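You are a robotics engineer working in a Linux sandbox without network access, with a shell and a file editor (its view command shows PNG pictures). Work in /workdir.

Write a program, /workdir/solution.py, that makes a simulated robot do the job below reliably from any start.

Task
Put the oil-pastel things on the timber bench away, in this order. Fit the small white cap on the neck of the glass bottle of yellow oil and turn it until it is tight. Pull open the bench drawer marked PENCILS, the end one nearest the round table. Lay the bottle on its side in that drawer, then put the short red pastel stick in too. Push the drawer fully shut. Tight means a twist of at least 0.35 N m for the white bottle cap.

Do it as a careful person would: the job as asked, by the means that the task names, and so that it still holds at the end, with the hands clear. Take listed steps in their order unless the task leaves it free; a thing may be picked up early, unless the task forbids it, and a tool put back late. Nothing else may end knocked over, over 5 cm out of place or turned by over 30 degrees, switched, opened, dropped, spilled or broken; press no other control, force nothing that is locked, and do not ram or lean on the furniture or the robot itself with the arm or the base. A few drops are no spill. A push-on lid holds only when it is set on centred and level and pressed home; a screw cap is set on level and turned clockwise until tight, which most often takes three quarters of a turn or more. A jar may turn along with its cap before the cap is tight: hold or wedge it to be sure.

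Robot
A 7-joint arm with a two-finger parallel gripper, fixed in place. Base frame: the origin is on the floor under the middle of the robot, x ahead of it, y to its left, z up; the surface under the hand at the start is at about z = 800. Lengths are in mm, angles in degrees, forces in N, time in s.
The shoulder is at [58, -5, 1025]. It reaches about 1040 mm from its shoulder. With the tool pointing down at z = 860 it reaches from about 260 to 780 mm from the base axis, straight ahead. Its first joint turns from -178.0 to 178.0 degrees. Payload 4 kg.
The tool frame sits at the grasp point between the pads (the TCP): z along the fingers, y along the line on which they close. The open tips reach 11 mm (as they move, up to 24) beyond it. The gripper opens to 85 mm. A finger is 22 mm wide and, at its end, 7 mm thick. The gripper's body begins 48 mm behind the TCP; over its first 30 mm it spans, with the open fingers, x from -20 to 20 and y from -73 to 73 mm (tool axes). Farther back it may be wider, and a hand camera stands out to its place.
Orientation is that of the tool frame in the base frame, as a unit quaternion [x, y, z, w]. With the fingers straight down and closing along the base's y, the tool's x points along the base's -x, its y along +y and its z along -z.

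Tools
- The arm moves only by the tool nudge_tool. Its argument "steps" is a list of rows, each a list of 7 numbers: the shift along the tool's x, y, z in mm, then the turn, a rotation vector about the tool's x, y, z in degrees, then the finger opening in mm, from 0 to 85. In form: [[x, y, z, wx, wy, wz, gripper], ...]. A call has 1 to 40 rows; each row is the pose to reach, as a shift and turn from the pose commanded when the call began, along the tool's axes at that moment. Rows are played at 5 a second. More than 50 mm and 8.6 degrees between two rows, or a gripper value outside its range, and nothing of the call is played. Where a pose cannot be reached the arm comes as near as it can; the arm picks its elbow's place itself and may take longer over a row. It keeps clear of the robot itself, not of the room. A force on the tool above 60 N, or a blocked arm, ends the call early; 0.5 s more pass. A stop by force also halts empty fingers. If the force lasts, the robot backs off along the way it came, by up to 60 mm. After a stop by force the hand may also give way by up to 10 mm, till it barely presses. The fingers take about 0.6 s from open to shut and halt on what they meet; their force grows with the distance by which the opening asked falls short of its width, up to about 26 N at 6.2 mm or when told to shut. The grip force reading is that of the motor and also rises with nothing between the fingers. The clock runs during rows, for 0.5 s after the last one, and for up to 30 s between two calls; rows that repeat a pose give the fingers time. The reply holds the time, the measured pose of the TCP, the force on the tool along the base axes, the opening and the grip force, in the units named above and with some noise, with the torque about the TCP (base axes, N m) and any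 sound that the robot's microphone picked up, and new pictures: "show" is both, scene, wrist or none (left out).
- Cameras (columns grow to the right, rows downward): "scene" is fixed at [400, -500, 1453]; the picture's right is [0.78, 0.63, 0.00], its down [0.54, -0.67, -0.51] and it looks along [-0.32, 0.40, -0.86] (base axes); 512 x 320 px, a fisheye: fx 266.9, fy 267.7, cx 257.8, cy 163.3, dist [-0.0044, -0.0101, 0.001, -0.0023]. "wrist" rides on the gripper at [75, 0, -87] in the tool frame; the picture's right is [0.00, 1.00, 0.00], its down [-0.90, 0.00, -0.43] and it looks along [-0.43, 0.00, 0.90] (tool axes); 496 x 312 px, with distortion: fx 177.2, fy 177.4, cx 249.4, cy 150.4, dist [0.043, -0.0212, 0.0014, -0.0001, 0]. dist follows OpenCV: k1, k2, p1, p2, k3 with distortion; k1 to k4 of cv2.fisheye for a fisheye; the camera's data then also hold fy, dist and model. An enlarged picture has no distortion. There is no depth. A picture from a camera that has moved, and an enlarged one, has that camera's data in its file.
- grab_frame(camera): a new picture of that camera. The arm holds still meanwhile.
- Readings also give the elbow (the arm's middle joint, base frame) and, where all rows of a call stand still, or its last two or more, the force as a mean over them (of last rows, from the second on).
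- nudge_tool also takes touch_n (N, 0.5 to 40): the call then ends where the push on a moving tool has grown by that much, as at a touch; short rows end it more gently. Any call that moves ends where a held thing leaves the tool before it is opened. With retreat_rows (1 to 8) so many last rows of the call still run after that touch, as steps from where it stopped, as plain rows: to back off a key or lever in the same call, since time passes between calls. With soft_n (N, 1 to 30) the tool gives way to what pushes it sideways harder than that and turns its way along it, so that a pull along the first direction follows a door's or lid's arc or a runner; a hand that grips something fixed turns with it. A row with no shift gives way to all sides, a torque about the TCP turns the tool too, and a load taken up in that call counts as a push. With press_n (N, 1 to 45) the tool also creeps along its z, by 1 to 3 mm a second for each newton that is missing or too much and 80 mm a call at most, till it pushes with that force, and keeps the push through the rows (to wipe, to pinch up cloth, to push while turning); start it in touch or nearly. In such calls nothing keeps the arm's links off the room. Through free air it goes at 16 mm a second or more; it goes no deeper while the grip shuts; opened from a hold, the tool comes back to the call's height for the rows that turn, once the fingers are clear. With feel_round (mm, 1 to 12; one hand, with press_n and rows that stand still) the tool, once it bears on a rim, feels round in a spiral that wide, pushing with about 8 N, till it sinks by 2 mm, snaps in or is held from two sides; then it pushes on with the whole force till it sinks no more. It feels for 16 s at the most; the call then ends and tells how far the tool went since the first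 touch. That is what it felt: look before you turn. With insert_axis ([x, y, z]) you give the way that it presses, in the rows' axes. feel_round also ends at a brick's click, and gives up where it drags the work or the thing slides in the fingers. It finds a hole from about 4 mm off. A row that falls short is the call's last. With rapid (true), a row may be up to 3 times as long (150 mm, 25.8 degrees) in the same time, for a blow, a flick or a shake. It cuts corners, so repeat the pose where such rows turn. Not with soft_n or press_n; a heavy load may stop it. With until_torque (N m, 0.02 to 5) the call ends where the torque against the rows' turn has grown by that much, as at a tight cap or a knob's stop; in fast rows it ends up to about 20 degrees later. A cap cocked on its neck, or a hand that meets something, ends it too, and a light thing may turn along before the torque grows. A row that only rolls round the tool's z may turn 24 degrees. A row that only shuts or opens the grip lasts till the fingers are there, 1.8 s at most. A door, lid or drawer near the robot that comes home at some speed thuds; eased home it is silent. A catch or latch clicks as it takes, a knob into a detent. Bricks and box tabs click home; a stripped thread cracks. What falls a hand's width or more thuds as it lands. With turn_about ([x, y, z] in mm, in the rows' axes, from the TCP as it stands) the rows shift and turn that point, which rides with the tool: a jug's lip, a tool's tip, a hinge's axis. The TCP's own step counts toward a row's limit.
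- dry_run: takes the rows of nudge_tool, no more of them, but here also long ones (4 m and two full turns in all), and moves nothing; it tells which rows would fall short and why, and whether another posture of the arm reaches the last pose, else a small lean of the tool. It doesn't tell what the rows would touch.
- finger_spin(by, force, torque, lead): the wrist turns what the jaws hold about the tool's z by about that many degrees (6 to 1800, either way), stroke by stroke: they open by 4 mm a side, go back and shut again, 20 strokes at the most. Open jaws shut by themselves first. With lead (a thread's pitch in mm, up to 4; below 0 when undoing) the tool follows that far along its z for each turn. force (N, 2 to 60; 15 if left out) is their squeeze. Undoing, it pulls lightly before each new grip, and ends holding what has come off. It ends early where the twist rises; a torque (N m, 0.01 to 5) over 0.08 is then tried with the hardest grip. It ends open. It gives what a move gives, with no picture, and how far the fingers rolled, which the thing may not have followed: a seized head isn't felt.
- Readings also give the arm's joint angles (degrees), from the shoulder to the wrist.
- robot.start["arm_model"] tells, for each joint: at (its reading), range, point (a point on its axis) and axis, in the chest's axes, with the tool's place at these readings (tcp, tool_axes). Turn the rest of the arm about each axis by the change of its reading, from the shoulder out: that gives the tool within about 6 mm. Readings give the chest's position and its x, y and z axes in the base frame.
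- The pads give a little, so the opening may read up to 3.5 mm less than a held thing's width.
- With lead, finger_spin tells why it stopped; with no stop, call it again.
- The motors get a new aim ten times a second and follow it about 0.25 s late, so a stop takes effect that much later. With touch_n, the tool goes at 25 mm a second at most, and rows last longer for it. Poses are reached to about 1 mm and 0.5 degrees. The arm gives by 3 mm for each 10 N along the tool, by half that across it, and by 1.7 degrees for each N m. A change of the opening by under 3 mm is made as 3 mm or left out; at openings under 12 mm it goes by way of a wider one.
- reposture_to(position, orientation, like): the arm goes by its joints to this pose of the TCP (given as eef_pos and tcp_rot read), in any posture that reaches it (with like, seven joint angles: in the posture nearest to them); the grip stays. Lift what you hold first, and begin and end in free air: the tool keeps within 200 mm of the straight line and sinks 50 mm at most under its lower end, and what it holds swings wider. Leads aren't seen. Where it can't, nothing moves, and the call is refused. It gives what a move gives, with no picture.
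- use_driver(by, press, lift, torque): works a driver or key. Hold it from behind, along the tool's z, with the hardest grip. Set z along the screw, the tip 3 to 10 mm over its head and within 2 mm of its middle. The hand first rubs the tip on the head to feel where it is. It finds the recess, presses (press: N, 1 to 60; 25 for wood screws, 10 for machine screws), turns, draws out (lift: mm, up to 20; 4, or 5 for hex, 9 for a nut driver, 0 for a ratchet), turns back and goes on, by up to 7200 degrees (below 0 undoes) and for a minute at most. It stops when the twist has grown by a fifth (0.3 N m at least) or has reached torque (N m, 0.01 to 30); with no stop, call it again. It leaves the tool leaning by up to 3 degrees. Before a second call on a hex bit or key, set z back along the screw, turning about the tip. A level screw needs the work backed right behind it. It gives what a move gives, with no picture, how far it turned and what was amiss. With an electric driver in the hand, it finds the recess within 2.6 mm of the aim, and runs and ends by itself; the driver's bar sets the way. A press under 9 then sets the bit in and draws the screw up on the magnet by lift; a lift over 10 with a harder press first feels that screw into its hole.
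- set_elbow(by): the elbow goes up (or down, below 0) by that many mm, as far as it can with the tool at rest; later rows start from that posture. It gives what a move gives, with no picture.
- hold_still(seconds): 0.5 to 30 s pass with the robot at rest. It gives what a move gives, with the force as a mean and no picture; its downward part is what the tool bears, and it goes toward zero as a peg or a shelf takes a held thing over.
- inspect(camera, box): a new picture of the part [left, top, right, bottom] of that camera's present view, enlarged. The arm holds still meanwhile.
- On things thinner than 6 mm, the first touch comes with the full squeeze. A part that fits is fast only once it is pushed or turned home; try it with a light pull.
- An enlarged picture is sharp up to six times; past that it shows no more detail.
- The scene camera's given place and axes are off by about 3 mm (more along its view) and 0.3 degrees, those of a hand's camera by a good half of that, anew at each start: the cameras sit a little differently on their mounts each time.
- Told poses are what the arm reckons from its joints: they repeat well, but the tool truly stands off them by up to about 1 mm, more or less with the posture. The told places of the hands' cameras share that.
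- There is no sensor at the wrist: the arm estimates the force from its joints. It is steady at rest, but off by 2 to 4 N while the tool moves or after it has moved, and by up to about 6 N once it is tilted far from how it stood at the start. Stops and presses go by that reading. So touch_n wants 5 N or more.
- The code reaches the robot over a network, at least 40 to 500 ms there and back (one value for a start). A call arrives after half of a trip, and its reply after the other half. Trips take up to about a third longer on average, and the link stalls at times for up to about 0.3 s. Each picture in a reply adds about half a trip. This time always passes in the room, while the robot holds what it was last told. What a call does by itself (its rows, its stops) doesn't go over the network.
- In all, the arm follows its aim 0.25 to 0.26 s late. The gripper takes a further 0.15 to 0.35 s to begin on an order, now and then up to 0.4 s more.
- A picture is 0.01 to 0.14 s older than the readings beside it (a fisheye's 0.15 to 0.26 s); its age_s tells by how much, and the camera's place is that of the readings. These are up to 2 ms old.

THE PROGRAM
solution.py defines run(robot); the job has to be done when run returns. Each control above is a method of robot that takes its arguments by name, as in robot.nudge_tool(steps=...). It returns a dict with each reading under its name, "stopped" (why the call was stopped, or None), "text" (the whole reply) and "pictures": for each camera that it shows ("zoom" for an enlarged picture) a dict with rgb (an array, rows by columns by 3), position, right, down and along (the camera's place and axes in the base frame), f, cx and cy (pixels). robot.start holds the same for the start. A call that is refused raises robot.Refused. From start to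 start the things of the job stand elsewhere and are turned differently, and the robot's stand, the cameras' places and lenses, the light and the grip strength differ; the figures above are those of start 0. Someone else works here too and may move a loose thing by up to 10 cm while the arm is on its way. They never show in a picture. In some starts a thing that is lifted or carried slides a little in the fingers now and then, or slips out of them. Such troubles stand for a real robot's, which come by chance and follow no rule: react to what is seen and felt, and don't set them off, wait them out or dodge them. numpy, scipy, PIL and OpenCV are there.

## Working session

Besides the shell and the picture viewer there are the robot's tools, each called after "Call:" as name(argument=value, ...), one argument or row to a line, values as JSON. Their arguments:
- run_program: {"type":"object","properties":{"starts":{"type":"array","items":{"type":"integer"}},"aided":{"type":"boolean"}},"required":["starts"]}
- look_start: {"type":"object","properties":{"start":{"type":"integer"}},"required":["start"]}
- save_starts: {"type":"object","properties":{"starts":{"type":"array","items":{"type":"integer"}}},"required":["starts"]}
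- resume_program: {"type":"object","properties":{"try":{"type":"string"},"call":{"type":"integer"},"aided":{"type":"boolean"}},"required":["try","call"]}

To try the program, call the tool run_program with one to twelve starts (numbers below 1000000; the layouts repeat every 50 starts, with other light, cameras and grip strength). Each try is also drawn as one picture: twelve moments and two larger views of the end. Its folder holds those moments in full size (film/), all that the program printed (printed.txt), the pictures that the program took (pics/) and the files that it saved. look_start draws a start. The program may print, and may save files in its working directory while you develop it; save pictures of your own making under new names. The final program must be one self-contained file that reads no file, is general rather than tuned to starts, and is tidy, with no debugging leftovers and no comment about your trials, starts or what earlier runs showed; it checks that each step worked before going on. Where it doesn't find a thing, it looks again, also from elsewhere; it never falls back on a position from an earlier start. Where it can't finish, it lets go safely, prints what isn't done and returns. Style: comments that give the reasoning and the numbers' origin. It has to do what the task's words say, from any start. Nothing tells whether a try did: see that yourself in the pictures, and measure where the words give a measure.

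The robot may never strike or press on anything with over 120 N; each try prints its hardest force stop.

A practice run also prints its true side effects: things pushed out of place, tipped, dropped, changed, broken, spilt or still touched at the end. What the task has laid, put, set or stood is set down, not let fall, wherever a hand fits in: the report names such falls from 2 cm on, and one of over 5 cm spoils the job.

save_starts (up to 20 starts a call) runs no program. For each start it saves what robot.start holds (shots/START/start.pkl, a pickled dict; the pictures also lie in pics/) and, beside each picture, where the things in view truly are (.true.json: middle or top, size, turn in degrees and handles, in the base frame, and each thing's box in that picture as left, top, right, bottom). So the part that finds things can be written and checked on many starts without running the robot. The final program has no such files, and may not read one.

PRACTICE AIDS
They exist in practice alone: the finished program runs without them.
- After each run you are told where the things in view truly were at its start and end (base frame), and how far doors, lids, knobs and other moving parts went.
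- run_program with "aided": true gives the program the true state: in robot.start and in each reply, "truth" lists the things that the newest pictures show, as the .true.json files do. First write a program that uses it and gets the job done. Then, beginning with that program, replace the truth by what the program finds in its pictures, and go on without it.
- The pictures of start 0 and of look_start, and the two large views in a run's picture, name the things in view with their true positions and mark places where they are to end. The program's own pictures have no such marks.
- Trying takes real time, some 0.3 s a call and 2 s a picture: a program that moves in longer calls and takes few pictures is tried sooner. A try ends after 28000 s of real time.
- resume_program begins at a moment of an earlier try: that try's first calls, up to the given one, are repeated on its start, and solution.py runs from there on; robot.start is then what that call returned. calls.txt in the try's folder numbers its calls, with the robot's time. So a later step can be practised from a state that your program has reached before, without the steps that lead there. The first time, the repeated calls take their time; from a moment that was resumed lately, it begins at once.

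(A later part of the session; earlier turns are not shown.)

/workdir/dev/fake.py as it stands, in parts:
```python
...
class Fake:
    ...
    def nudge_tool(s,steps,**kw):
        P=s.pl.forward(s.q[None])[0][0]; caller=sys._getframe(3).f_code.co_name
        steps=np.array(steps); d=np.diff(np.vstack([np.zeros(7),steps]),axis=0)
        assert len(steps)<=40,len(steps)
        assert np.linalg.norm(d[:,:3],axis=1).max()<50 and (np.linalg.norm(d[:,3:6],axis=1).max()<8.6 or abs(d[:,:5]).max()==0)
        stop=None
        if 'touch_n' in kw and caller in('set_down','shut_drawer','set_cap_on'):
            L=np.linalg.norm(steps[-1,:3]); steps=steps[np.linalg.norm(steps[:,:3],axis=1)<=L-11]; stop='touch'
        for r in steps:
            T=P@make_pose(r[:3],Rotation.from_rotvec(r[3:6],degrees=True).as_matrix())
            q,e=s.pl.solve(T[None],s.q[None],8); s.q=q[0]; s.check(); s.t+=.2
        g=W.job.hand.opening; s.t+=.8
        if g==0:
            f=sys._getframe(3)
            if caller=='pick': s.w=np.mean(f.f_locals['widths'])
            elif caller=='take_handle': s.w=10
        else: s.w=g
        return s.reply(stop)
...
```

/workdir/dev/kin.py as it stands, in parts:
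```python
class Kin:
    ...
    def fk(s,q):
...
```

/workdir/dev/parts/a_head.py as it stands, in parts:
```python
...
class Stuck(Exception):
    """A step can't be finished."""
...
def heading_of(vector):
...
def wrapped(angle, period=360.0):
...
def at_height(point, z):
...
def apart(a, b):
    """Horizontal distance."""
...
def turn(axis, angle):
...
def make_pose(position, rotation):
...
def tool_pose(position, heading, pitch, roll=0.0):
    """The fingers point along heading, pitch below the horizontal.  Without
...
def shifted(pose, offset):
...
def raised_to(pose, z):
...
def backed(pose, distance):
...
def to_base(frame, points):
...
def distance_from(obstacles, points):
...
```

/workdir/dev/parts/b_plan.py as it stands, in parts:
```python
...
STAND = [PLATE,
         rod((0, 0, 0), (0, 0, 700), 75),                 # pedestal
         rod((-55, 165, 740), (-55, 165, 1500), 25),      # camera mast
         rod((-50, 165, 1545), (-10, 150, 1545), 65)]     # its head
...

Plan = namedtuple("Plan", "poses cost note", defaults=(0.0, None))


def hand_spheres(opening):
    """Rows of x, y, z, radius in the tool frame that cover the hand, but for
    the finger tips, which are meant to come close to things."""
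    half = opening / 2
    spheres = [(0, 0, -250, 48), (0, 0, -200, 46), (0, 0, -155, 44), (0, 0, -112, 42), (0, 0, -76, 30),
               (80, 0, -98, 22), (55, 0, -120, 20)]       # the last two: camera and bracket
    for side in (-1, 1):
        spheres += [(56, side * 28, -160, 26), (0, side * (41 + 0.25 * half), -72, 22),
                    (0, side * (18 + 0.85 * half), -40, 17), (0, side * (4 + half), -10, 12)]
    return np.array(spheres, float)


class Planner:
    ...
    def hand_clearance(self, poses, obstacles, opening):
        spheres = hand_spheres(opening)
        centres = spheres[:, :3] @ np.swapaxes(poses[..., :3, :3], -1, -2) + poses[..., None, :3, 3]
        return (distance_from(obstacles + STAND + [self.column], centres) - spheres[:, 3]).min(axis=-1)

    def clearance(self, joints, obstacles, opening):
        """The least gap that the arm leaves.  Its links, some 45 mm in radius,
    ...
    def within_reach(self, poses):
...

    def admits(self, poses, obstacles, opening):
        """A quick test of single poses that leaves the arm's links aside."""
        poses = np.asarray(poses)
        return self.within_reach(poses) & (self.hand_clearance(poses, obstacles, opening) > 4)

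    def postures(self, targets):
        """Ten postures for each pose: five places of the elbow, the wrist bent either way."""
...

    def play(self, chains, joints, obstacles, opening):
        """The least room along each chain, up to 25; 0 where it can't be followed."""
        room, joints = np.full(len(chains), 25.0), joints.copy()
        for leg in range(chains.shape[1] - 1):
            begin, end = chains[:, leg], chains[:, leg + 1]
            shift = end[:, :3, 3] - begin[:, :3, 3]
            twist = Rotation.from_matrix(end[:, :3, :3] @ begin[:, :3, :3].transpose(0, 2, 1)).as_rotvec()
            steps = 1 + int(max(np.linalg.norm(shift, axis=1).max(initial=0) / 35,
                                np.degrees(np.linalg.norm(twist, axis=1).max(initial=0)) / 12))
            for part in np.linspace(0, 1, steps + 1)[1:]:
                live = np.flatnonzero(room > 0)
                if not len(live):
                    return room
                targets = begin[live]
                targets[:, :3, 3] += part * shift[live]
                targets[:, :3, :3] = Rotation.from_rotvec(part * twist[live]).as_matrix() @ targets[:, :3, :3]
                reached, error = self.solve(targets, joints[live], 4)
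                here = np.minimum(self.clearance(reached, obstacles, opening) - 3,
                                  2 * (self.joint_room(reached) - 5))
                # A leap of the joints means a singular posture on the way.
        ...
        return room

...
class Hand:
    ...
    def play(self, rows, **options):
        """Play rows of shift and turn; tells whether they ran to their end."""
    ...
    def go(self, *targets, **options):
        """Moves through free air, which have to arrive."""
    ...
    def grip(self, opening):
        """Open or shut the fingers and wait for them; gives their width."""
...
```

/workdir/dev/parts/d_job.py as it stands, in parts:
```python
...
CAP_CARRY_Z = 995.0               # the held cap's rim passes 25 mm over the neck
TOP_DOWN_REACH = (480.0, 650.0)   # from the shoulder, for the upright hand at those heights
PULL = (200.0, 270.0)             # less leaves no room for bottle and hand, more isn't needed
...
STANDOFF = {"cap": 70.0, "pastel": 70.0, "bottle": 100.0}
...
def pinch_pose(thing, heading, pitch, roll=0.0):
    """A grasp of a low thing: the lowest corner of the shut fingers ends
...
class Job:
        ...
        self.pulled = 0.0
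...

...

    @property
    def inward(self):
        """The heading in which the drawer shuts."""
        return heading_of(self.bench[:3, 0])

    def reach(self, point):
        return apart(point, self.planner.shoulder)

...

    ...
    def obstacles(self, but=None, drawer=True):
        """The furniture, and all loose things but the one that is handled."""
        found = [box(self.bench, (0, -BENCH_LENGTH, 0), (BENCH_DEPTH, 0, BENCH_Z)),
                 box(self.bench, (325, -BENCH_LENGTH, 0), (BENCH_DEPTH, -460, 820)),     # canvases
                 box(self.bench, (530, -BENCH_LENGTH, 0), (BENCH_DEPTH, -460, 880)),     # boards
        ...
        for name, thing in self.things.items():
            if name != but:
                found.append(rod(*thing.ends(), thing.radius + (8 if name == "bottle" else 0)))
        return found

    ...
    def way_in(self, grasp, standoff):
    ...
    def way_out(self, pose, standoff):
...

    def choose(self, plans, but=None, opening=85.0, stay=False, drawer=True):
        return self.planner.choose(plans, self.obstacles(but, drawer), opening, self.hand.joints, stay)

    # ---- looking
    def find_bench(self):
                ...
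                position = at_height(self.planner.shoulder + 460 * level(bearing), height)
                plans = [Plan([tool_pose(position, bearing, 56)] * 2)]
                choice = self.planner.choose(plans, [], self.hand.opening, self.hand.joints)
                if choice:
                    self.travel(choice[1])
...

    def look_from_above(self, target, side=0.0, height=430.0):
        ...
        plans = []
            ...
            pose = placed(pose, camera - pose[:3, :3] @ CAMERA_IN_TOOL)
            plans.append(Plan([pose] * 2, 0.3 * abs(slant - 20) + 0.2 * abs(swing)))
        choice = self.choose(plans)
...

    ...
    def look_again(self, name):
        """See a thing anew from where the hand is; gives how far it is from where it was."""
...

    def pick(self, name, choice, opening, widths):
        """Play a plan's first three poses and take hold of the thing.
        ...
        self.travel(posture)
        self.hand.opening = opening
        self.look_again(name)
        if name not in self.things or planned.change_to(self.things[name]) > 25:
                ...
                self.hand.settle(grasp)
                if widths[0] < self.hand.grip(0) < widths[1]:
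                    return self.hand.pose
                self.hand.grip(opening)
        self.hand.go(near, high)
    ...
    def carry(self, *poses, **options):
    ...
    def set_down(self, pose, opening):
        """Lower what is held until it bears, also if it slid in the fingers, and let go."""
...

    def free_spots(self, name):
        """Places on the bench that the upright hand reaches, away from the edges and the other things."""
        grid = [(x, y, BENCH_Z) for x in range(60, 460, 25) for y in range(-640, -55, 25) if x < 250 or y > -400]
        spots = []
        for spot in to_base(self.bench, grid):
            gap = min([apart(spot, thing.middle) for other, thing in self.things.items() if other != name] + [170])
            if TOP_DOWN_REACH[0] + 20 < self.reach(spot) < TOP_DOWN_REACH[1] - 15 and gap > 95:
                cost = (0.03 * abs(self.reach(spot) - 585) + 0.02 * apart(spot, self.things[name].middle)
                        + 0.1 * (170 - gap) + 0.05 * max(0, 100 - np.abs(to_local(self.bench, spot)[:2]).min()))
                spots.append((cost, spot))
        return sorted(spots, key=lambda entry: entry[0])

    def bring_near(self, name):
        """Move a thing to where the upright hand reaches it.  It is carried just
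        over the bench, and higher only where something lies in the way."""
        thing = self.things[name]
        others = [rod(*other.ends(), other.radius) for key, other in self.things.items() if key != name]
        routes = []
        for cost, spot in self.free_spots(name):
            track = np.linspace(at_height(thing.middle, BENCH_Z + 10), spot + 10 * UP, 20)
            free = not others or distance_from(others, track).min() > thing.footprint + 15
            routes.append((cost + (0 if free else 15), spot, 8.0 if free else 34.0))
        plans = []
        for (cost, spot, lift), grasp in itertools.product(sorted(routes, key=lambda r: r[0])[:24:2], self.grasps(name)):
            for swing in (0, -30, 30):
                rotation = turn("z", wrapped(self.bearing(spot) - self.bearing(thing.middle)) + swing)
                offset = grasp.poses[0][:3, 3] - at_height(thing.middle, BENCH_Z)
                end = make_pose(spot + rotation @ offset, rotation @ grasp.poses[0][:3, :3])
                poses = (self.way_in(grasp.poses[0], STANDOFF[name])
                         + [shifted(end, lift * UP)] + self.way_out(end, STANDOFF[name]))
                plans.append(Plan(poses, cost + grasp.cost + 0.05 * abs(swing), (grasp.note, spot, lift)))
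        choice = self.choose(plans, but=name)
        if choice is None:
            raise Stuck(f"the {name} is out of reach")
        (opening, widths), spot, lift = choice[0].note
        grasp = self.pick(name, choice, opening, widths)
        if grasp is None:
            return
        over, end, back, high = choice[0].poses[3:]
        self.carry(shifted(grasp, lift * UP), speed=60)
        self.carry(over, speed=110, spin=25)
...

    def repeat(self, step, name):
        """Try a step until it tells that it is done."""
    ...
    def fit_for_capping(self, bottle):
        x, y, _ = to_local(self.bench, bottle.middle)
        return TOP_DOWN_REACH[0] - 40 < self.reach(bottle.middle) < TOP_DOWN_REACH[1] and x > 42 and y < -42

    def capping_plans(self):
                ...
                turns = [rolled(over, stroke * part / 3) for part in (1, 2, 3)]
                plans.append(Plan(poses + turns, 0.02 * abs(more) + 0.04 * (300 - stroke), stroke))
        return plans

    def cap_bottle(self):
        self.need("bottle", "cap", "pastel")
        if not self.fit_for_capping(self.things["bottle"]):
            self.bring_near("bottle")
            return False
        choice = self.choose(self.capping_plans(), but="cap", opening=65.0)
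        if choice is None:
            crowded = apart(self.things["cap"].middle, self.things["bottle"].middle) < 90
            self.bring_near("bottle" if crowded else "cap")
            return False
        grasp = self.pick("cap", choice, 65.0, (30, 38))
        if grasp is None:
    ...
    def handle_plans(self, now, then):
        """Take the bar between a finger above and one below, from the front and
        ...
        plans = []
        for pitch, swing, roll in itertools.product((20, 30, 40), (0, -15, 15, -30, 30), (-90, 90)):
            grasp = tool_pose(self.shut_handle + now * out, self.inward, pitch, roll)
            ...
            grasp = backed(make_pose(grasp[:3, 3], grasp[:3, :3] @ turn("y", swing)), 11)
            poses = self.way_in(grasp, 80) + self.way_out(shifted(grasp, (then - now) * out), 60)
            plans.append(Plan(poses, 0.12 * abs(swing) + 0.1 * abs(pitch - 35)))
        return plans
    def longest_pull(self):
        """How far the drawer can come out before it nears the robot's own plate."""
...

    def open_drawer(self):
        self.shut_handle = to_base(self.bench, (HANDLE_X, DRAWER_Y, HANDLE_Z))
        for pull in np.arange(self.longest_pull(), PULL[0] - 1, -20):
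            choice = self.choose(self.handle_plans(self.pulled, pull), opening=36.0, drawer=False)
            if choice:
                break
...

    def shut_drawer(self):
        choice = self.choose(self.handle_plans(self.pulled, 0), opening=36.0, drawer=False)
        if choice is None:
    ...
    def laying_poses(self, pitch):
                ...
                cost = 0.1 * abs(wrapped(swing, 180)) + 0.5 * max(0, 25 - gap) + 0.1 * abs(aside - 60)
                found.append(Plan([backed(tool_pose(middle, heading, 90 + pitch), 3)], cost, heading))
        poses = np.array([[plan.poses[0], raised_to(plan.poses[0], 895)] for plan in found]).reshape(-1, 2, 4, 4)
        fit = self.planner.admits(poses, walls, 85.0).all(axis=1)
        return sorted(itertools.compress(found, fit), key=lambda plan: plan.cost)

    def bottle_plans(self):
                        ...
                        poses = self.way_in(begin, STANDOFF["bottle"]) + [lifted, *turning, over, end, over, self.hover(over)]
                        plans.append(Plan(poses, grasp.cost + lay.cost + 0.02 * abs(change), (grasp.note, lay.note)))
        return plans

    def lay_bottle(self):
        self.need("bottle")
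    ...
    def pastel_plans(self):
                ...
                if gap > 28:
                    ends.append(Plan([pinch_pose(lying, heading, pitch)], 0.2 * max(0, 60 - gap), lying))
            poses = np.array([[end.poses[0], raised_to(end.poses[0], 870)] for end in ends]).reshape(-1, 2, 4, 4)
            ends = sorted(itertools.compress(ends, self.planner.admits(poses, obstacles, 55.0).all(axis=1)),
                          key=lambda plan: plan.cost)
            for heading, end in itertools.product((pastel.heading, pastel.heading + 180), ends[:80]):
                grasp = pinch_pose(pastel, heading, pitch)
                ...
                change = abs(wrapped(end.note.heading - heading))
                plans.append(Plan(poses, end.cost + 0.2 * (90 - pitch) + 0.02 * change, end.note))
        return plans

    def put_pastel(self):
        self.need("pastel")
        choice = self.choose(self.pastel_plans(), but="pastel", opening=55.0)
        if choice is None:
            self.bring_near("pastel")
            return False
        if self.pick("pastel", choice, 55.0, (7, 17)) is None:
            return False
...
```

```bash
cd /workdir; python - <<'EOF'
import re
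p='dev/parts/b_plan.py'; s=open(p).read()
s=s.replace('''Plan = namedtuple("Plan", "poses cost note", defaults=(0.0, None))


def hand_spheres(opening):
    """Rows of x, y, z, radius in the tool frame that cover the hand, but for
    the finger tips, which are meant to come close to things."""
    half = opening / 2
    spheres = [(0, 0, -250, 48), (0, 0, -200, 46), (0, 0, -155, 44), (0, 0, -112, 42), (0, 0, -76, 30),
               (80, 0, -98, 22), (55, 0, -120, 20)]       # the last two: camera and bracket
    for side in (-1, 1):
        spheres += [(56, side * 28, -160, 26), (0, side * (41 + 0.25 * half), -72, 22),
                    (0, side * (18 + 0.85 * half), -40, 17), (0, side * (4 + half), -10, 12)]
    return np.array(spheres, float)
''','''# Spheres that cover the hand, but for the finger tips, which are meant to come
# close to things: x, y, z in the tool frame, radius, and y's share of the opening.
HAND = np.array([(0, 0, -250, 48, 0), (0, 0, -200, 46, 0), (0, 0, -155, 44, 0), (0, 0, -112, 42, 0),
                 (0, 0, -76, 30, 0), (80, 0, -98, 22, 0), (55, 0, -120, 20, 0)]      # .. camera, bracket
                + [(x, side * y, z, radius, side * share) for side in (-1, 1) for x, y, z, radius, share in
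                   ((56, 28, -160, 26, 0), (0, 41, -72, 22, 0.125), (0, 18, -40, 17, 0.425), (0, 4, -10, 12, 0.5))])

# A chain of poses joined by straight moves, and the fingers' widest opening on it.
Plan = namedtuple("Plan", "poses opening cost note", defaults=(0.0, None))
''')
s=s.replace('''        spheres = hand_spheres(opening)
        centres = spheres[:, :3] @ np.swapaxes(poses[..., :3, :3], -1, -2) + poses[..., None, :3, 3]
        return (distance_from(obstacles + STAND + [self.column], centres) - spheres[:, 3]).min(axis=-1)
''','''        local = HAND[:, :3] + np.multiply.outer(opening, np.outer(HAND[:, 4], (0, 1, 0)))
        centres = local @ np.swapaxes(poses[..., :3, :3], -1, -2) + poses[..., None, :3, 3]
        return (distance_from(obstacles + STAND + [self.column], centres) - HAND[:, 3]).min(axis=-1)
''')
s=s.replace('''    def admits(self, poses, obstacles, opening):
        """A quick test of single poses that leaves the arm's links aside."""
        poses = np.asarray(poses)
        return self.within_reach(poses) & (self.hand_clearance(poses, obstacles, opening) > 4)
''','''    def sift(self, plans, obstacles):
        """The plans, cheapest first, that pass a quick test of their single poses, the arm's links aside."""
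        if not plans:
            return []
        poses, openings = np.array([plan.poses for plan in plans]), np.array([[plan.opening] for plan in plans])
        fit = self.within_reach(poses) & (self.hand_clearance(poses, obstacles, openings) > 4)
        return sorted(itertools.compress(plans, fit.all(axis=1)), key=lambda plan: plan.cost)
''')
a=s.index('    def choose(self'); b=s.index('    def play(self, chains')
s=s[:a]+'''    def choose(self, plans, obstacles, now):
        """The best of some plans and the posture to begin it in, or None.

        Each plan is played through from each posture, and is rated by the least
        room that it leaves to obstacles and to the joints' ends.
        """
        plans = self.sift(plans, obstacles)
        for first in range(0, min(len(plans), 800), 100):
            batch = plans[first:first + 100]
            chains, openings, costs = (np.array(column) for column in zip(*(plan[:3] for plan in batch)))
            starts, owner = self.postures(chains[:, 0])
            room = self.play(chains[owner], starts, obstacles, openings[owner])
            if (room > 0).any():
                effort = 0.02 * np.abs(starts - now).max(axis=1) + 0.04 * np.abs(starts[:, 2])
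                best = np.argmax(np.where(room > 0, room - effort - costs[owner], -np.inf))
                return batch[owner[best]], starts[best]
        return None

'''+s[b:]
s=s.replace('def play(self, chains, joints, obstacles, opening):','def play(self, chains, joints, obstacles, openings):')
s=s.replace('self.clearance(reached, obstacles, opening) - 3,','self.clearance(reached, obstacles, openings[live]) - 3,')
open(p,'w').write(s)

p='dev/parts/d_job.py'; s=open(p).read()
s=s.replace('''    def choose(self, plans, but=None, opening=85.0, stay=False, drawer=True):
        return self.planner.choose(plans, self.obstacles(but, drawer), opening, self.hand.joints, stay)
''','''    def choose(self, plans, but=None, drawer=True):
        return self.planner.choose(plans, self.obstacles(but, drawer), self.hand.joints)
''')
s=s.replace('''                plans = [Plan([tool_pose(position, bearing, 56)] * 2)]
                choice = self.planner.choose(plans, [], self.hand.opening, self.hand.joints)
''','''                plans = [Plan([tool_pose(position, bearing, 56)] * 2, 85.0)]
                choice = self.planner.choose(plans, [], self.hand.joints)
''')
s=s.replace("Plan([pose] * 2, 0.3 *","Plan([pose] * 2, 85.0, 0.3 *")
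s=s.replace("(BENCH_DEPTH, -460, 820))","(BENCH_DEPTH, -468, 820))")
s=s.replace("def pick(self, name, choice, opening, widths):","def pick(self, name, choice, width):")
s=s.replace("        self.hand.opening = opening\n        self.look_again(name)","        self.hand.grip(plan.opening)\n        self.look_again(name)")
s=s.replace('''                if widths[0] < self.hand.grip(0) < widths[1]:
                    return self.hand.pose
                self.hand.grip(opening)''','''                if abs(self.hand.grip(0) - width) < 5:
                    return self.hand.pose
                self.hand.grip(plan.opening)''')
a=s.index('    def free_spots'); b=s.index('    def repeat(')
s=s[:a]+'''    def free_spots(self, name):
        """Some places on the bench, with their costs, that the upright hand reaches: away
        from the edges and the other things, and not in the hand's way to those."""
        grid = [(x, y, BENCH_Z) for x in range(50, 460, 15) for y in range(-640, -49, 15) if x < 260 or y > -400]
        spots = to_base(self.bench, grid)
        reach = np.linalg.norm((spots - self.planner.shoulder)[:, :2], axis=1)
        fit = (reach > TOP_DOWN_REACH[0]) & (reach < TOP_DOWN_REACH[1] - 12)
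        costs = (0.04 * np.abs(reach - 585) + 0.015 * np.linalg.norm(spots - self.things[name].middle, axis=1)
                 + 0.12 * np.maximum(0, 100 - np.abs(grid)[:, :2].min(axis=1)))
        for other in self.things.values():
            if other.name != name and other.floor > BENCH_Z - 20:
                foot = at_height(other.middle, BENCH_Z)
                gap = np.linalg.norm(spots - foot, axis=1)
                fit &= gap > 95
                costs += 0.1 * np.maximum(0, 170 - gap)
                if name == "bottle" and other.name == "cap" and self.reach(foot) > TOP_DOWN_REACH[1]:
                    costs += 0.2 * np.maximum(0, 130 - rod(at_height(self.planner.shoulder, BENCH_Z), foot, 0)(spots))
        chosen = []
        while fit.any() and len(chosen) < 10:
            best = np.argmin(np.where(fit, costs, np.inf))
            chosen.append((costs[best], spots[best]))
            fit &= np.linalg.norm(spots - spots[best], axis=1) > 40
        return chosen

    def bring_near(self, name):
        """Move a thing to where the upright hand reaches it; tells whether there was a way.
        It is carried just over the bench, and higher only where something lies between."""
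        thing = self.things[name]
        others = [other for other in self.things.values() if other.name != name and other.floor > BENCH_Z - 20]
        plans, grasps = [], self.grasps(name)
        for cost, spot in self.free_spots(name):
            track = rod(at_height(thing.middle, BENCH_Z), spot + 0.1 * UP, thing.footprint + 12)
            crossed = [other for other in others if track(at_height(other.middle, BENCH_Z)) < other.footprint]
            if any(other.name == "bottle" for other in crossed):
                continue
            lift = 34.0 if crossed else 8.0
            for grasp, swing in itertools.product(grasps, (0, -30, 30)):
                begin = grasp.poses[0]
                rotation = turn("z", wrapped(self.bearing(spot) - self.bearing(thing.middle)) + swing)
                end = make_pose(spot + rotation @ (begin[:3, 3] - at_height(thing.middle, BENCH_Z)), rotation @ begin[:3, :3])
                poses = (self.way_in(begin, STANDOFF[name]) + [shifted(begin, lift * UP), shifted(end, lift * UP)]
                         + self.way_out(end, STANDOFF[name]))
                plans.append(Plan(poses, grasp.opening, cost + grasp.cost + 0.05 * abs(swing) + 0.5 * lift, (grasp.note, spot)))
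        choice = self.choose(plans, but=name)
        if choice is None:
            return False
        width, spot = choice[0].note
        if self.pick(name, choice, width) is not None:
            begin, lifted, over, end, back, high = choice[0].poses[2:]
            self.carry(raised_to(self.hand.pose, lifted[2, 3]), speed=60)
            self.carry(over, speed=110, spin=25)
            self.set_down(end, choice[0].opening)
            self.things[name] = thing._replace(middle=at_height(spot, thing.middle[2]),
                                               heading=thing.heading + heading_of(end[:3, 1]) - heading_of(begin[:3, 1]))
            self.hand.go(back, speed=120)
            self.hand.go(high)
        return True

    def rearrange(self, *names):
        """Move the first of these things that can be moved."""
        if not any(self.bring_near(name) for name in names if name in self.things):
            raise Stuck(f"the {names[0]} is out of reach")

    def grasps(self, name):
        """Ways to take a thing, each a plan of one pose with the width of a good hold."""
        thing = self.things[name]
        bearing = self.bearing(thing.middle)
        found = []
        if name == "bottle":
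            # From the side, so that a quarter turn lays it down with the hand above it.
            for pitch, swing in itertools.product((15, 22, 29), range(-75, 76, 15)):
                middle = at_height(thing.middle, thing.floor + BOTTLE_GRIP_HEIGHT)
                pose = backed(tool_pose(middle, bearing + swing, pitch), 3)
                found.append(Plan([pose], 85.0, 0.06 * abs(swing) + 0.2 * abs(pitch - 22), 2 * BOTTLE_RADIUS))
        elif name == "cap":
            for pitch, swing in itertools.product((80, 70, 60, 50, 40, 30), range(-90, 91, 30)):
                found.append(Plan([pinch_pose(thing, bearing + swing, pitch)], 60.0,
                                  0.15 * (90 - pitch) + 0.03 * abs(swing), 2 * CAP_RADIUS))
        else:
            for pitch, quarter in itertools.product((80, 70, 60, 50, 40, 32, 25, 20), (0, 90, 180, 270)):
                by_ends = quarter % 180 > 0
                # Fingers that close on the stick turn it straight, so they may come askew.
                for skew in (0, -8, 8) if by_ends else (0, -15, 15, -30, 30, -45, 45):
                    heading = thing.heading + quarter + skew
                    swing = abs(wrapped(heading - bearing))
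                    if swing < 100:
                        found.append(Plan([pinch_pose(thing, heading, pitch)], 85.0 if by_ends else 42 + 0.8 * abs(skew),
                                          0.15 * (90 - pitch) + 0.02 * swing + 0.25 * abs(skew) + 6 * by_ends,
                                          PASTEL_LENGTH if by_ends else PASTEL_WIDTH))
        return self.planner.sift(found, self.obstacles(name))

'''+s[b:]
s=s.replace("plans.append(Plan(poses + turns, 0.02","plans.append(Plan(poses + turns, 60.0, 0.02")
s=s.replace('''            self.bring_near("bottle")
            return False
        choice = self.choose(self.capping_plans(), but="cap", opening=65.0)
        if choice is None:
            crowded = apart(self.things["cap"].middle, self.things["bottle"].middle) < 90
            self.bring_near("bottle" if crowded else "cap")
            return False
        grasp = self.pick("cap", choice, 65.0, (30, 38))''','''            self.rearrange("bottle", "cap", "pastel")
            return False
        choice = self.choose(self.capping_plans(), but="cap")
        if choice is None:
            self.rearrange("cap", "bottle")
            return False
        grasp = self.pick("cap", choice, 2 * CAP_RADIUS)''')
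s=s.replace("TOP_DOWN_REACH[0] - 40 < self.reach(bottle.middle) < TOP_DOWN_REACH[1] and x > 42 and y < -42","TOP_DOWN_REACH[0] - 40 < self.reach(bottle.middle) < TOP_DOWN_REACH[1] and x > 40 and y < -40")
s=s.replace("TOP_DOWN_REACH = (480.0, 650.0) ","TOP_DOWN_REACH = (480.0, 660.0) ")
s=s.replace("itertools.product((20, 30, 40), (0, -15, 15, -30, 30), (-90, 90))","itertools.product((20, 30, 40, 48), (0, -15, 15, -30, 30), (-90, 90))")
s=s.replace("poses = self.way_in(grasp, 80) + self.way_out(shifted(grasp, (then - now) * out), 60)\n            plans.append(Plan(poses, 0.12","poses = self.way_in(grasp, 60) + self.way_out(shifted(grasp, (then - now) * out), 60)\n            plans.append(Plan(poses, 36.0, 0.12")
s=s.replace('''            choice = self.choose(self.handle_plans(self.pulled, pull), opening=36.0, drawer=False)
            if choice:''','''            choice = self.choose(self.handle_plans(self.pulled, pull), drawer=False)
            if choice and self.choose(self.handle_plans(pull + 5, 0), drawer=False):''')
s=s.replace("self.handle_plans(self.pulled, 0), opening=36.0, drawer=False","self.handle_plans(self.pulled, 0), drawer=False")
s=s.replace("np.arange(self.longest_pull(), PULL[0] - 1, -20)","np.arange(self.longest_pull(), PULL[0] - 1, -10)")
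s=s.replace('''                found.append(Plan([backed(tool_pose(middle, heading, 90 + pitch), 3)], cost, heading))
        poses = np.array([[plan.poses[0], raised_to(plan.poses[0], 895)] for plan in found]).reshape(-1, 2, 4, 4)
        fit = self.planner.admits(poses, walls, 85.0).all(axis=1)
        return sorted(itertools.compress(found, fit), key=lambda plan: plan.cost)
''','''                pose = backed(tool_pose(middle, heading, 90 + pitch), 3)
                found.append(Plan([pose, raised_to(pose, 895)], 85.0, cost, heading))
        return self.planner.sift(found, walls)
''')
s=s.replace("plans.append(Plan(poses, grasp.cost + lay.cost + 0.02 * abs(change), (grasp.note, lay.note)))","plans.append(Plan(poses, 85.0, grasp.cost + lay.cost + 0.02 * abs(change), lay.note))")
s=s.replace('''            self.bring_near("bottle")
            return False
        (opening, widths), heading = choice[0].note
        if self.pick("bottle", choice, opening, widths) is None:''','''            self.rearrange("bottle", "pastel")
            return False
        heading = choice[0].note
        if self.pick("bottle", choice, 2 * BOTTLE_RADIUS) is None:''')
s=s.replace('''                    ends.append(Plan([pinch_pose(lying, heading, pitch)], 0.2 * max(0, 60 - gap), lying))
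            poses = np.array([[end.poses[0], raised_to(end.poses[0], 870)] for end in ends]).reshape(-1, 2, 4, 4)
            ends = sorted(itertools.compress(ends, self.planner.admits(poses, obstacles, 55.0).all(axis=1)),
                          key=lambda plan: plan.cost)
''','''                    pose = pinch_pose(lying, heading, pitch)
                    ends.append(Plan([pose, raised_to(pose, 870)], 42.0, 0.2 * max(0, 60 - gap), lying))
            ends = self.planner.sift(ends, obstacles)
''')
s=s.replace("plans.append(Plan(poses, end.cost + 0.2","plans.append(Plan(poses, 42.0, end.cost + 0.2")
s=s.replace('''but="pastel", opening=55.0)
        if choice is None:
            self.bring_near("pastel")
            return False
        if self.pick("pastel", choice, 55.0, (7, 17)) is None:''','''but="pastel")
        if choice is None:
            self.rearrange("pastel")
            return False
        if self.pick("pastel", choice, PASTEL_WIDTH) is None:''')
open(p,'w').write(s)
p='dev/fake.py'; s=open(p).read()
s=s.replace("np.mean(f.f_locals['widths'])","f.f_locals['width']")
open(p,'w').write(s)
EOF
export OMP_NUM_THREADS=1; (python dev/fake.py $(seq 0 19) > /tmp/a.txt 2>&1 &  python dev/fake.py $(seq 20 39) > /tmp/b.txt 2>&1; wait); cat /tmp/a.txt /tmp/b.txt | sed -E 's/\(([0-9]+),[0-9.]+s\)/(\1)/g; s/bring_near:/B:/g; s/cap_bottle/cap/g; s/open_drawe/op/g; s/shut_drawe/sh/g; s/lay_bottle/lay/g; s/put_pastel/pas/g'
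```

```text
Stopped: the drawer's handle is out of reach. Not done: shutting the drawer.
0 sim 221s calls 109 cpu 9 minc 15 minj 12  B:bottle(990)c10 cap(108)=None B:cap(300)c15 cap(108)c1 op(40)c0 op(40)c0 lay(1240)c8 pas(158)c6 sh(40)=None
Stopped: the drawer's handle is out of reach. Not done: shutting the drawer.
1 sim 225s calls 110 cpu 8 minc 25 minj 15  B:bottle(990)c9 cap(108)=None B:cap(372)c10 cap(108)c1 op(40)c3 op(40)c3 lay(1260)c8 pas(158)c10 sh(40)=None
Stopped: the drawer's handle is out of reach. Not done: shutting the drawer.
2 sim 273s calls 137 cpu 13 minc 25 minj 16  B:bottle(630)c12 cap(108)=None B:cap(0)=None B:bottle(990)c9 cap(108)=None B:cap(252)c10 cap(108)c1 op(40)c3 op(40)c3 lay(1256)c8 pas(158)=None B:pastel(1290)c16 pas(158)c7 sh(40)=None
3 sim 213s calls 104 cpu 7 minc 10 minj 8  B:bottle(198)c21 cap(108)c0 op(40)c3 op(40)c3 lay(1279)c6 pas(362)c8 sh(40)c1
Stopped: the drawer's handle is out of reach. Not done: shutting the drawer.
4 sim 228s calls 106 cpu 9 minc 25 minj 17  B:bottle(810)c10 cap(108)=None B:cap(324)c18 cap(108)c2 op(40)c3 op(40)c3 lay(1189)c8 pas(148)c8 sh(40)=None
5 sim 252s calls 120 cpu 9 minc 12 minj 7  B:bottle(810)c11 cap(108)=None B:cap(63)c38 cap(108)c1 op(40)c0 op(40)c2 lay(1256)c5 pas(362)c8 sh(40)c4
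Stopped: the drawer's handle is out of reach. Not done: shutting the drawer.
6 sim 224s calls 108 cpu 9 minc 20 minj 18  B:bottle(810)c13 cap(108)=None B:cap(273)c17 cap(108)c0 op(40)c2 op(40)c3 lay(1240)c9 pas(140)c7 sh(40)=None
7 sim 248s calls 120 cpu 8 minc 12 minj 7  B:bottle(990)c12 cap(108)=None B:cap(57)c24 cap(108)c1 op(40)c0 op(40)c2 lay(1202)c5 pas(362)c5 sh(40)c4
Stopped: the drawer's handle is out of reach. Not done: shutting the drawer.
8 sim 195s calls 95 cpu 6 minc 20 minj 20  B:bottle(450)c12 cap(108)c0 op(40)c5 op(40)c5 lay(1257)c8 pas(164)c9 sh(40)=None
9 sim 265s calls 130 cpu 10 minc 10 minj 7  B:bottle(810)c11 cap(108)=None B:cap(63)c23 cap(108)c1 op(40)c3 op(40)c3 lay(1259)c6 pas(362)=None B:pastel(1530)c16 pas(362)c3 sh(40)c1
Stopped: the drawer's handle is out of reach. Not done: shutting the drawer.
10 sim 202s calls 97 cpu 6 minc 25 minj 16  B:bottle(594)c14 cap(108)c0 op(40)c3 op(40)c3 lay(1221)c8 pas(158)c10 sh(40)=None
Stopped: the drawer's handle is out of reach. Not done: shutting the drawer.
11 sim 221s calls 108 cpu 9 minc 15 minj 9  B:bottle(630)c12 cap(108)=None B:cap(540)c15 cap(108)c0 op(40)c0 op(40)c3 lay(1256)c8 pas(164)c4 sh(40)=None
Stopped: the drawer's handle is out of reach. Not done: shutting the drawer.
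12 sim 193s calls 93 cpu 7 minc 17 minj 13  B:bottle(156)c25 cap(108)c0 op(40)c3 op(40)c3 lay(1279)c6 pas(362)c4 sh(40)=None
Stopped: the drawer's handle is out of reach. Not done: shutting the drawer.
13 sim 215s calls 106 cpu 8 minc 13 minj 16  B:bottle(243)c18 cap(108)c0 op(40)c4 op(40)c4 lay(1190)c11 pas(6)=None B:pastel(1440)c14 pas(6)c4 sh(40)=None
Stopped: the drawer's handle is out of reach. Not done: shutting the drawer.
14 sim 194s calls 91 cpu 6 minc 13 minj 19  B:bottle(126)c18 cap(108)c0 op(40)c4 op(40)c4 lay(1189)c11 pas(6)c5 sh(40)=None
Stopped: the drawer's handle is out of reach. Not done: shutting the drawer.
15 sim 195s calls 92 cpu 9 minc 25 minj 18  cap(108)c0 op(40)c3 op(40)c3 lay(1203)c9 pas(158)=None B:pastel(1560)c14 pas(158)c4 sh(40)=None
Stopped: the drawer's handle is out of reach. Not done: shutting the drawer.
16 sim 223s calls 109 cpu 8 minc 20 minj 20  B:bottle(270)c26 cap(108)c0 op(40)c5 op(40)c5 lay(1257)c8 pas(164)=None B:pastel(690)c20 pas(164)c3 sh(40)=None
17 sim 242s calls 117 cpu 8 minc 9 minj 12  B:bottle(690)c11 cap(108)=None B:cap(90)c34 cap(108)c1 op(40)c0 op(40)c2 lay(1256)c6 pas(362)c9 sh(40)c3
Stopped: the drawer's handle is out of reach. Not done: shutting the drawer.
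18 sim 221s calls 109 cpu 9 minc 17 minj 13  B:bottle(252)c17 cap(108)c0 op(40)c5 op(40)c5 lay(1272)c6 pas(362)=None B:pastel(126)c23 pas(362)c4 sh(40)=None
Stopped: the drawer's handle is out of reach. Not done: shutting the drawer.
19 sim 219s calls 108 cpu 10 minc 20 minj 19  B:bottle(270)c17 cap(108)c0 op(40)c5 op(40)c5 lay(1257)c8 pas(164)=None B:pastel(1380)c17 pas(164)c3 sh(40)=None
20 sim 267s calls 130 cpu 11 minc 10 minj 12  B:bottle(630)c11 cap(108)=None B:cap(336)c13 cap(108)c1 op(40)c3 op(40)c3 lay(1256)c6 pas(362)=None B:pastel(1740)c15 pas(362)c4 sh(40)c1
Stopped: capping the bottle kept going wrong. Not done: capping the bottle, opening the drawer, laying the bottle in the drawer, putting the pastel in, shutting the drawer.
21 sim 230s calls 141 cpu 17 minc 54 minj 20  cap(108)=None B:cap(210)=None B:bottle(990)c9 cap(108)=None B:cap(0)=None B:bottle(990)c8 cap(108)=None B:cap(234)=None B:bottle(990)c8 cap(108)=None B:cap(234)=None B:bottle(990)c8 cap(108)=None B:cap(234)=None B:bottle(990)c8 cap(108)=None B:cap(234)=None B:bottle(990)c8 cap(108)=None B:cap(234)=None B:bottle(990)c8 cap(108)=None B:cap(234)=None B:bottle(990)c8 cap(108)=None B:cap(234)=None B:bottle(990)c8 cap(108)=None B:cap(234)=None B:bottle(990)c8
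Stopped: the drawer's handle is out of reach. Not done: shutting the drawer.
22 sim 198s calls 91 cpu 7 minc 17 minj 19  B:bottle(324)c17 cap(108)c0 op(40)c5 op(40)c5 lay(1295)c5 pas(124)c7 sh(40)=None
Stopped: the drawer's handle is out of reach. Not done: shutting the drawer.
23 sim 220s calls 109 cpu 7 minc 13 minj 12  B:bottle(630)c11 cap(108)=None B:cap(525)c13 cap(108)c1 op(40)c0 op(40)c0 lay(1173)c10 pas(4)c7 sh(40)=None
24 sim 246s calls 119 cpu 10 minc 9 minj 9  B:bottle(810)c11 cap(108)=None B:cap(900)c9 cap(108)c0 op(40)c0 op(40)c3 lay(1201)c5 pas(362)c5 sh(40)c3
25 sim 245s calls 118 cpu 10 minc 10 minj 6  B:bottle(54)c22 cap(108)c0 op(40)c3 op(40)c3 lay(1269)c6 pas(362)=None B:pastel(288)c22 pas(362)c5 sh(40)c1
Stopped: the drawer's handle is out of reach. Not done: shutting the drawer.
26 sim 224s calls 109 cpu 9 minc 25 minj 16  B:bottle(990)c11 cap(108)=None B:cap(168)c13 cap(108)c1 op(40)c3 op(40)c3 lay(1204)c8 pas(158)c11 sh(40)=None
Stopped: the drawer's handle is out of reach. Not done: shutting the drawer.
27 sim 202s calls 96 cpu 8 minc 25 minj 17  B:bottle(810)c14 cap(108)c0 op(40)c3 op(40)c3 lay(1251)c9 pas(158)c7 sh(40)=None
Stopped: the drawer's handle is out of reach. Not done: shutting the drawer.
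28 sim 199s calls 94 cpu 7 minc 16 minj 13  B:bottle(630)c12 cap(108)c0 op(40)c2 op(40)c5 lay(1245)c8 pas(162)c6 sh(40)=None
Stopped: the drawer's handle is out of reach. Not done: shutting the drawer.
29 sim 251s calls 123 cpu 9 minc 25 minj 16  B:bottle(450)c11 cap(108)=None B:cap(0)=None B:bottle(990)c8 cap(108)=None B:cap(252)c10 cap(108)c1 op(40)c3 op(40)c3 lay(1256)c8 pas(158)c10 sh(40)=None
Stopped: the drawer's handle is out of reach. Not done: shutting the drawer.
30 sim 229s calls 109 cpu 10 minc 25 minj 15  B:bottle(990)c9 cap(108)=None B:cap(480)c13 cap(108)c0 op(40)c3 op(40)c3 lay(1254)c8 pas(158)c7 sh(40)=None
Stopped: the drawer's handle is out of reach. Not done: shutting the drawer.
31 sim 225s calls 108 cpu 10 minc 17 minj 16  B:bottle(324)c20 cap(108)c0 op(40)c2 op(40)c2 lay(1284)c5 pas(134)=None B:pastel(690)c21 pas(134)c8 sh(40)=None
32 sim 266s calls 129 cpu 11 minc 10 minj 17  B:bottle(810)c10 cap(108)=None B:cap(630)c10 cap(108)c1 op(40)c3 op(40)c3 lay(1262)c7 pas(362)=None B:pastel(1770)c14 pas(362)c3 sh(40)c1
33 sim 217s calls 103 cpu 8 minc 12 minj 15  B:bottle(810)c11 cap(108)c0 op(40)c3 op(40)c3 lay(1203)c6 pas(362)c10 sh(40)c4
Stopped: the drawer's handle is out of reach. Not done: shutting the drawer.
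34 sim 165s calls 79 cpu 5 minc 18 minj 14  cap(108)c1 op(40)c3 op(40)c3 lay(1278)c8 pas(164)c9 sh(40)=None
Stopped: the drawer's handle is out of reach. Not done: opening the drawer, laying the bottle in the drawer, putting the pastel in, shutting the drawer.
35 sim 126s calls 61 cpu 4 minc 25 minj 20  B:bottle(810)c10 cap(108)=None B:cap(276)c16 cap(108)c1 op(40)=None op(40)=None op(40)=None op(40)=None op(40)=None op(40)=None op(40)=None op(40)=None
Stopped: the drawer's handle is out of reach. Not done: shutting the drawer.
36 sim 273s calls 137 cpu 12 minc 6 minj 16  B:bottle(810)c11 cap(108)=None B:cap(0)=None B:bottle(990)c9 cap(108)=None B:cap(348)c10 cap(108)c1 op(40)c3 op(40)c3 lay(1270)c8 pas(158)=None B:pastel(600)c17 pas(158)c4 sh(40)=None
37 sim 244s calls 116 cpu 9 minc 12 minj 14  B:bottle(630)c13 cap(108)=None B:cap(1020)c9 cap(108)c0 op(40)c3 op(40)c3 lay(1257)c6 pas(362)c5 sh(40)c4
Stopped: the drawer's handle is out of reach. Not done: shutting the drawer.
38 sim 222s calls 108 cpu 8 minc 20 minj 15  B:bottle(990)c8 cap(108)=None B:cap(312)c14 cap(108)c1 op(40)c2 op(40)c3 lay(1236)c9 pas(158)c11 sh(40)=None
Stopped: the drawer's handle is out of reach. Not done: shutting the drawer.
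39 sim 189s calls 91 cpu 7 minc 17 minj 19  B:bottle(324)c16 cap(108)c0 op(40)c5 op(40)c5 lay(1295)c5 pas(124)c7 sh(40)=None
```

```bash
cd /workdir; python - <<'EOF'
p='dev/parts/d_job.py'; s=open(p).read()
s=s.replace('''            if name != but:
                found.append''','''            if name != but and (drawer or thing.on_top):
                found.append''')
s=s.replace("other.floor > BENCH_Z - 20","other.on_top")
s=s.replace("costs += 0.2 * np.maximum(0, 130 - rod(","costs += 0.15 * np.maximum(0, 200 - rod(")
s=s.replace("itertools.product((20, 30, 40, 48), (0, -15, 15, -30, 30), (-90, 90))","itertools.product((20, 30, 40, 48, 56), (0, -15, 15, -30, 30, -42, 42), (-90, 90))")
open(p,'w').write(s)
p='dev/parts/c0_thing.py'; s=open(p).read()
s=s.replace('''    @property
    def footprint''','''    @property
    def on_top(self):
        """On the bench, not in the drawer."""
        return self.middle[2] > BENCH_Z

    @property
    def footprint''')
open(p,'w').write(s)
EOF
cat > dev/fk.sh <<'EOF'
#!/bin/bash
# fk.sh A B : run fake on A..B in two halves
export OMP_NUM_THREADS=1; M=$(( ($1+$2)/2 ))
(python /workdir/dev/fake.py $(seq $1 $M | awk '$1%50<40') > /tmp/a.txt 2>&1 &  python /workdir/dev/fake.py $(seq $((M+1)) $2 | awk '$1%50<40') > /tmp/b.txt 2>&1; wait)
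cat /tmp/a.txt /tmp/b.txt | sed -E 's/\(([0-9]+),[0-9.]+s\)/(\1)/g; s/bring_near:/B:/g; s/cap_bottle/cap/g; s/open_drawe/op/g; s/shut_drawe/sh/g; s/lay_bottle/lay/g; s/put_pastel/pas/g; s/ Not done.*//' | cut -c1-260
EOF
chmod +x dev/fk.sh; dev/fk.sh 0 39
```

```text
0 sim 251s calls 121 cpu 9 minc 13 minj 10  B:bottle(990)c12 cap(108)=None B:cap(390)c13 cap(108)c1 op(70)c0 op(70)c0 lay(1240)c5 pas(362)c4 sh(70)c0
1 sim 252s calls 121 cpu 9 minc 24 minj 15  B:bottle(990)c9 cap(108)=None B:cap(372)c10 cap(108)c1 op(70)c3 op(70)c3 lay(1260)c8 pas(158)c10 sh(70)c3
2 sim 272s calls 134 cpu 12 minc 17 minj 17  B:bottle(630)c12 cap(108)=None B:cap(168)c11 cap(108)c1 op(70)c3 op(70)c3 lay(1256)c5 pas(362)=None B:pastel(1290)c16 pas(362)c6 sh(70)c3
3 sim 214s calls 105 cpu 7 minc 17 minj 17  B:bottle(198)c31 cap(108)c0 op(70)c3 op(70)c3 lay(1279)c6 pas(362)c8 sh(70)c3
4 sim 254s calls 117 cpu 9 minc 24 minj 17  B:bottle(810)c10 cap(108)=None B:cap(324)c18 cap(108)c2 op(70)c3 op(70)c3 lay(1189)c8 pas(148)c8 sh(70)c3
5 sim 251s calls 120 cpu 8 minc 15 minj 14  B:bottle(810)c11 cap(108)=None B:cap(63)c38 cap(108)c1 op(70)c0 op(70)c2 lay(1256)c5 pas(362)c8 sh(70)c2
6 sim 254s calls 119 cpu 9 minc 20 minj 15  B:bottle(810)c13 cap(108)=None B:cap(273)c17 cap(108)c0 op(70)c2 op(70)c3 lay(1240)c9 pas(140)c7 sh(70)c3
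7 sim 244s calls 118 cpu 8 minc 15 minj 14  B:bottle(990)c13 cap(108)=None B:cap(120)c21 cap(108)c1 op(70)c0 op(70)c2 lay(1202)c6 pas(362)c4 sh(70)c2
8 sim 220s calls 105 cpu 6 minc 20 minj 20  B:bottle(450)c12 cap(108)c0 op(70)c5 op(70)c5 lay(1257)c8 pas(164)c9 sh(70)c5
9 sim 264s calls 131 cpu 11 minc 17 minj 13  B:bottle(810)c11 cap(108)=None B:cap(66)c21 cap(108)c1 op(70)c3 op(70)c3 lay(1261)c6 pas(362)=None B:pastel(1530)c16 pas(362)c3 sh(70)c3
10 sim 229s calls 108 cpu 7 minc 24 minj 16  B:bottle(594)c14 cap(108)c0 op(70)c3 op(70)c3 lay(1206)c8 pas(158)c10 sh(70)c3
11 sim 247s calls 118 cpu 9 minc 9 minj 9  B:bottle(630)c12 cap(108)=None B:cap(540)c15 cap(108)c0 op(70)c0 op(70)c3 lay(1256)c8 pas(164)c4 sh(70)c3
12 sim 219s calls 104 cpu 7 minc 17 minj 13  B:bottle(156)c25 cap(108)c0 op(70)c3 op(70)c3 lay(1269)c6 pas(362)c4 sh(70)c3
13 sim 242s calls 118 cpu 8 minc 19 minj 16  B:bottle(243)c18 cap(108)c0 op(70)c7 op(70)c7 lay(1190)c11 pas(6)=None B:pastel(1440)c14 pas(6)c4 sh(70)c7
14 sim 220s calls 103 cpu 7 minc 19 minj 19  B:bottle(126)c18 cap(108)c0 op(70)c7 op(70)c7 lay(1189)c11 pas(6)c5 sh(70)c7
15 sim 221s calls 103 cpu 9 minc 24 minj 18  cap(108)c0 op(70)c3 op(70)c3 lay(1203)c9 pas(158)=None B:pastel(1560)c14 pas(158)c4 sh(70)c3
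16 sim 249s calls 120 cpu 8 minc 20 minj 20  B:bottle(270)c26 cap(108)c0 op(70)c5 op(70)c5 lay(1257)c8 pas(164)=None B:pastel(690)c20 pas(164)c3 sh(70)c5
17 sim 242s calls 117 cpu 8 minc 17 minj 10  B:bottle(690)c11 cap(108)=None B:cap(90)c34 cap(108)c1 op(70)c0 op(70)c2 lay(1256)c6 pas(362)c9 sh(70)c2
18 sim 249s calls 120 cpu 9 minc 17 minj 13  B:bottle(252)c19 cap(108)c0 op(70)c5 op(70)c5 lay(1279)c6 pas(362)=None B:pastel(126)c23 pas(362)c4 sh(70)c5
19 sim 249s calls 119 cpu 10 minc 20 minj 19  B:bottle(270)c17 cap(108)c0 op(70)c5 op(70)c5 lay(1257)c8 pas(164)=None B:pastel(1380)c17 pas(164)c3 sh(70)c5
20 sim 267s calls 131 cpu 11 minc 17 minj 12  B:bottle(630)c11 cap(108)=None B:cap(336)c13 cap(108)c1 op(70)c3 op(70)c3 lay(1256)c6 pas(362)=None B:pastel(1740)c15 pas(362)c4 sh(70)c3
21 sim 280s calls 134 cpu 11 minc 14 minj 10  cap(108)=None B:cap(210)=None B:bottle(990)c10 cap(108)=None B:cap(336)c10 cap(108)c1 op(70)c0 op(70)c0 lay(1240)c8 pas(158)=None B:pastel(990)c19 pas(158)c4 sh(70)c0
22 sim 223s calls 102 cpu 8 minc 17 minj 19  B:bottle(324)c17 cap(108)c0 op(70)c5 op(70)c5 lay(1295)c5 pas(124)c7 sh(70)c5
23 sim 244s calls 119 cpu 7 minc 13 minj 9  B:bottle(630)c11 cap(108)=None B:cap(756)c9 cap(108)c1 op(70)c0 op(70)c0 lay(1214)c10 pas(4)c7 sh(70)c0
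24 sim 246s calls 119 cpu 9 minc 9 minj 9  B:bottle(810)c11 cap(108)=None B:cap(900)c9 cap(108)c0 op(70)c0 op(70)c3 lay(1201)c5 pas(362)c5 sh(70)c3
25 sim 247s calls 119 cpu 10 minc 17 minj 19  B:bottle(54)c32 cap(108)c0 op(70)c3 op(70)c3 lay(1281)c6 pas(362)=None B:pastel(288)c22 pas(362)c5 sh(70)c3
26 sim 256s calls 120 cpu 9 minc 24 minj 15  B:bottle(990)c11 cap(108)=None B:cap(372)c10 cap(108)c1 op(70)c3 op(70)c3 lay(1260)c8 pas(158)c11 sh(70)c3
27 sim 243s calls 106 cpu 8 minc 24 minj 14  B:bottle(810)c27 cap(108)c0 op(70)c3 op(70)c3 lay(1260)c9 pas(158)c5 sh(70)c3
28 sim 223s calls 105 cpu 7 minc 16 minj 13  B:bottle(630)c12 cap(108)c0 op(70)c2 op(70)c5 lay(1245)c8 pas(162)c6 sh(70)c5
29 sim 249s calls 120 cpu 9 minc 17 minj 17  B:bottle(450)c11 cap(108)=None B:cap(168)c11 cap(108)c1 op(70)c3 op(70)c3 lay(1256)c5 pas(362)c10 sh(70)c3
30 sim 254s calls 120 cpu 10 minc 24 minj 15  B:bottle(990)c9 cap(108)=None B:cap(480)c13 cap(108)c0 op(70)c3 op(70)c3 lay(1254)c8 pas(158)c7 sh(70)c3
31 sim 249s calls 118 cpu 10 minc 17 minj 16  B:bottle(324)c20 cap(108)c0 op(70)c2 op(70)c2 lay(1284)c5 pas(134)=None B:pastel(690)c21 pas(134)c8 sh(70)c5
32 sim 267s calls 130 cpu 11 minc 17 minj 13  B:bottle(810)c10 cap(108)=None B:cap(630)c10 cap(108)c1 op(70)c3 op(70)c3 lay(1260)c7 pas(362)=None B:pastel(1770)c14 pas(362)c3 sh(70)c3
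33 sim 219s calls 103 cpu 8 minc 17 minj 15  B:bottle(810)c11 cap(108)c0 op(70)c3 op(70)c3 lay(1203)c6 pas(362)c10 sh(70)c3
34 sim 192s calls 90 cpu 5 minc 18 minj 14  cap(108)c1 op(70)c3 op(70)c3 lay(1269)c8 pas(164)c9 sh(70)c3
Stopped: the drawer's handle is out of reach.
35 sim 126s calls 61 cpu 4 minc 25 minj 20  B:bottle(810)c10 cap(108)=None B:cap(276)c16 cap(108)c1 op(70)=None op(70)=None op(70)=None op(70)=None op(70)=None op(70)=None op(70)=None op(70)=None
36 sim 268s calls 132 cpu 10 minc 6 minj 13  B:bottle(810)c11 cap(108)=None B:cap(450)c10 cap(108)c1 op(70)c3 op(70)c3 lay(1270)c6 pas(362)=None B:pastel(600)c17 pas(362)c4 sh(70)c3
37 sim 244s calls 117 cpu 9 minc 17 minj 14  B:bottle(630)c13 cap(108)=None B:cap(1020)c9 cap(108)c0 op(70)c3 op(70)c3 lay(1257)c6 pas(362)c5 sh(70)c3
38 sim 254s calls 120 cpu 8 minc 20 minj 15  B:bottle(990)c8 cap(108)=None B:cap(312)c14 cap(108)c1 op(70)c2 op(70)c3 lay(1236)c9 pas(158)c11 sh(70)c3
39 sim 214s calls 101 cpu 7 minc 17 minj 19  B:bottle(324)c16 cap(108)c0 op(70)c5 op(70)c5 lay(1295)c5 pas(124)c7 sh(70)c5
```

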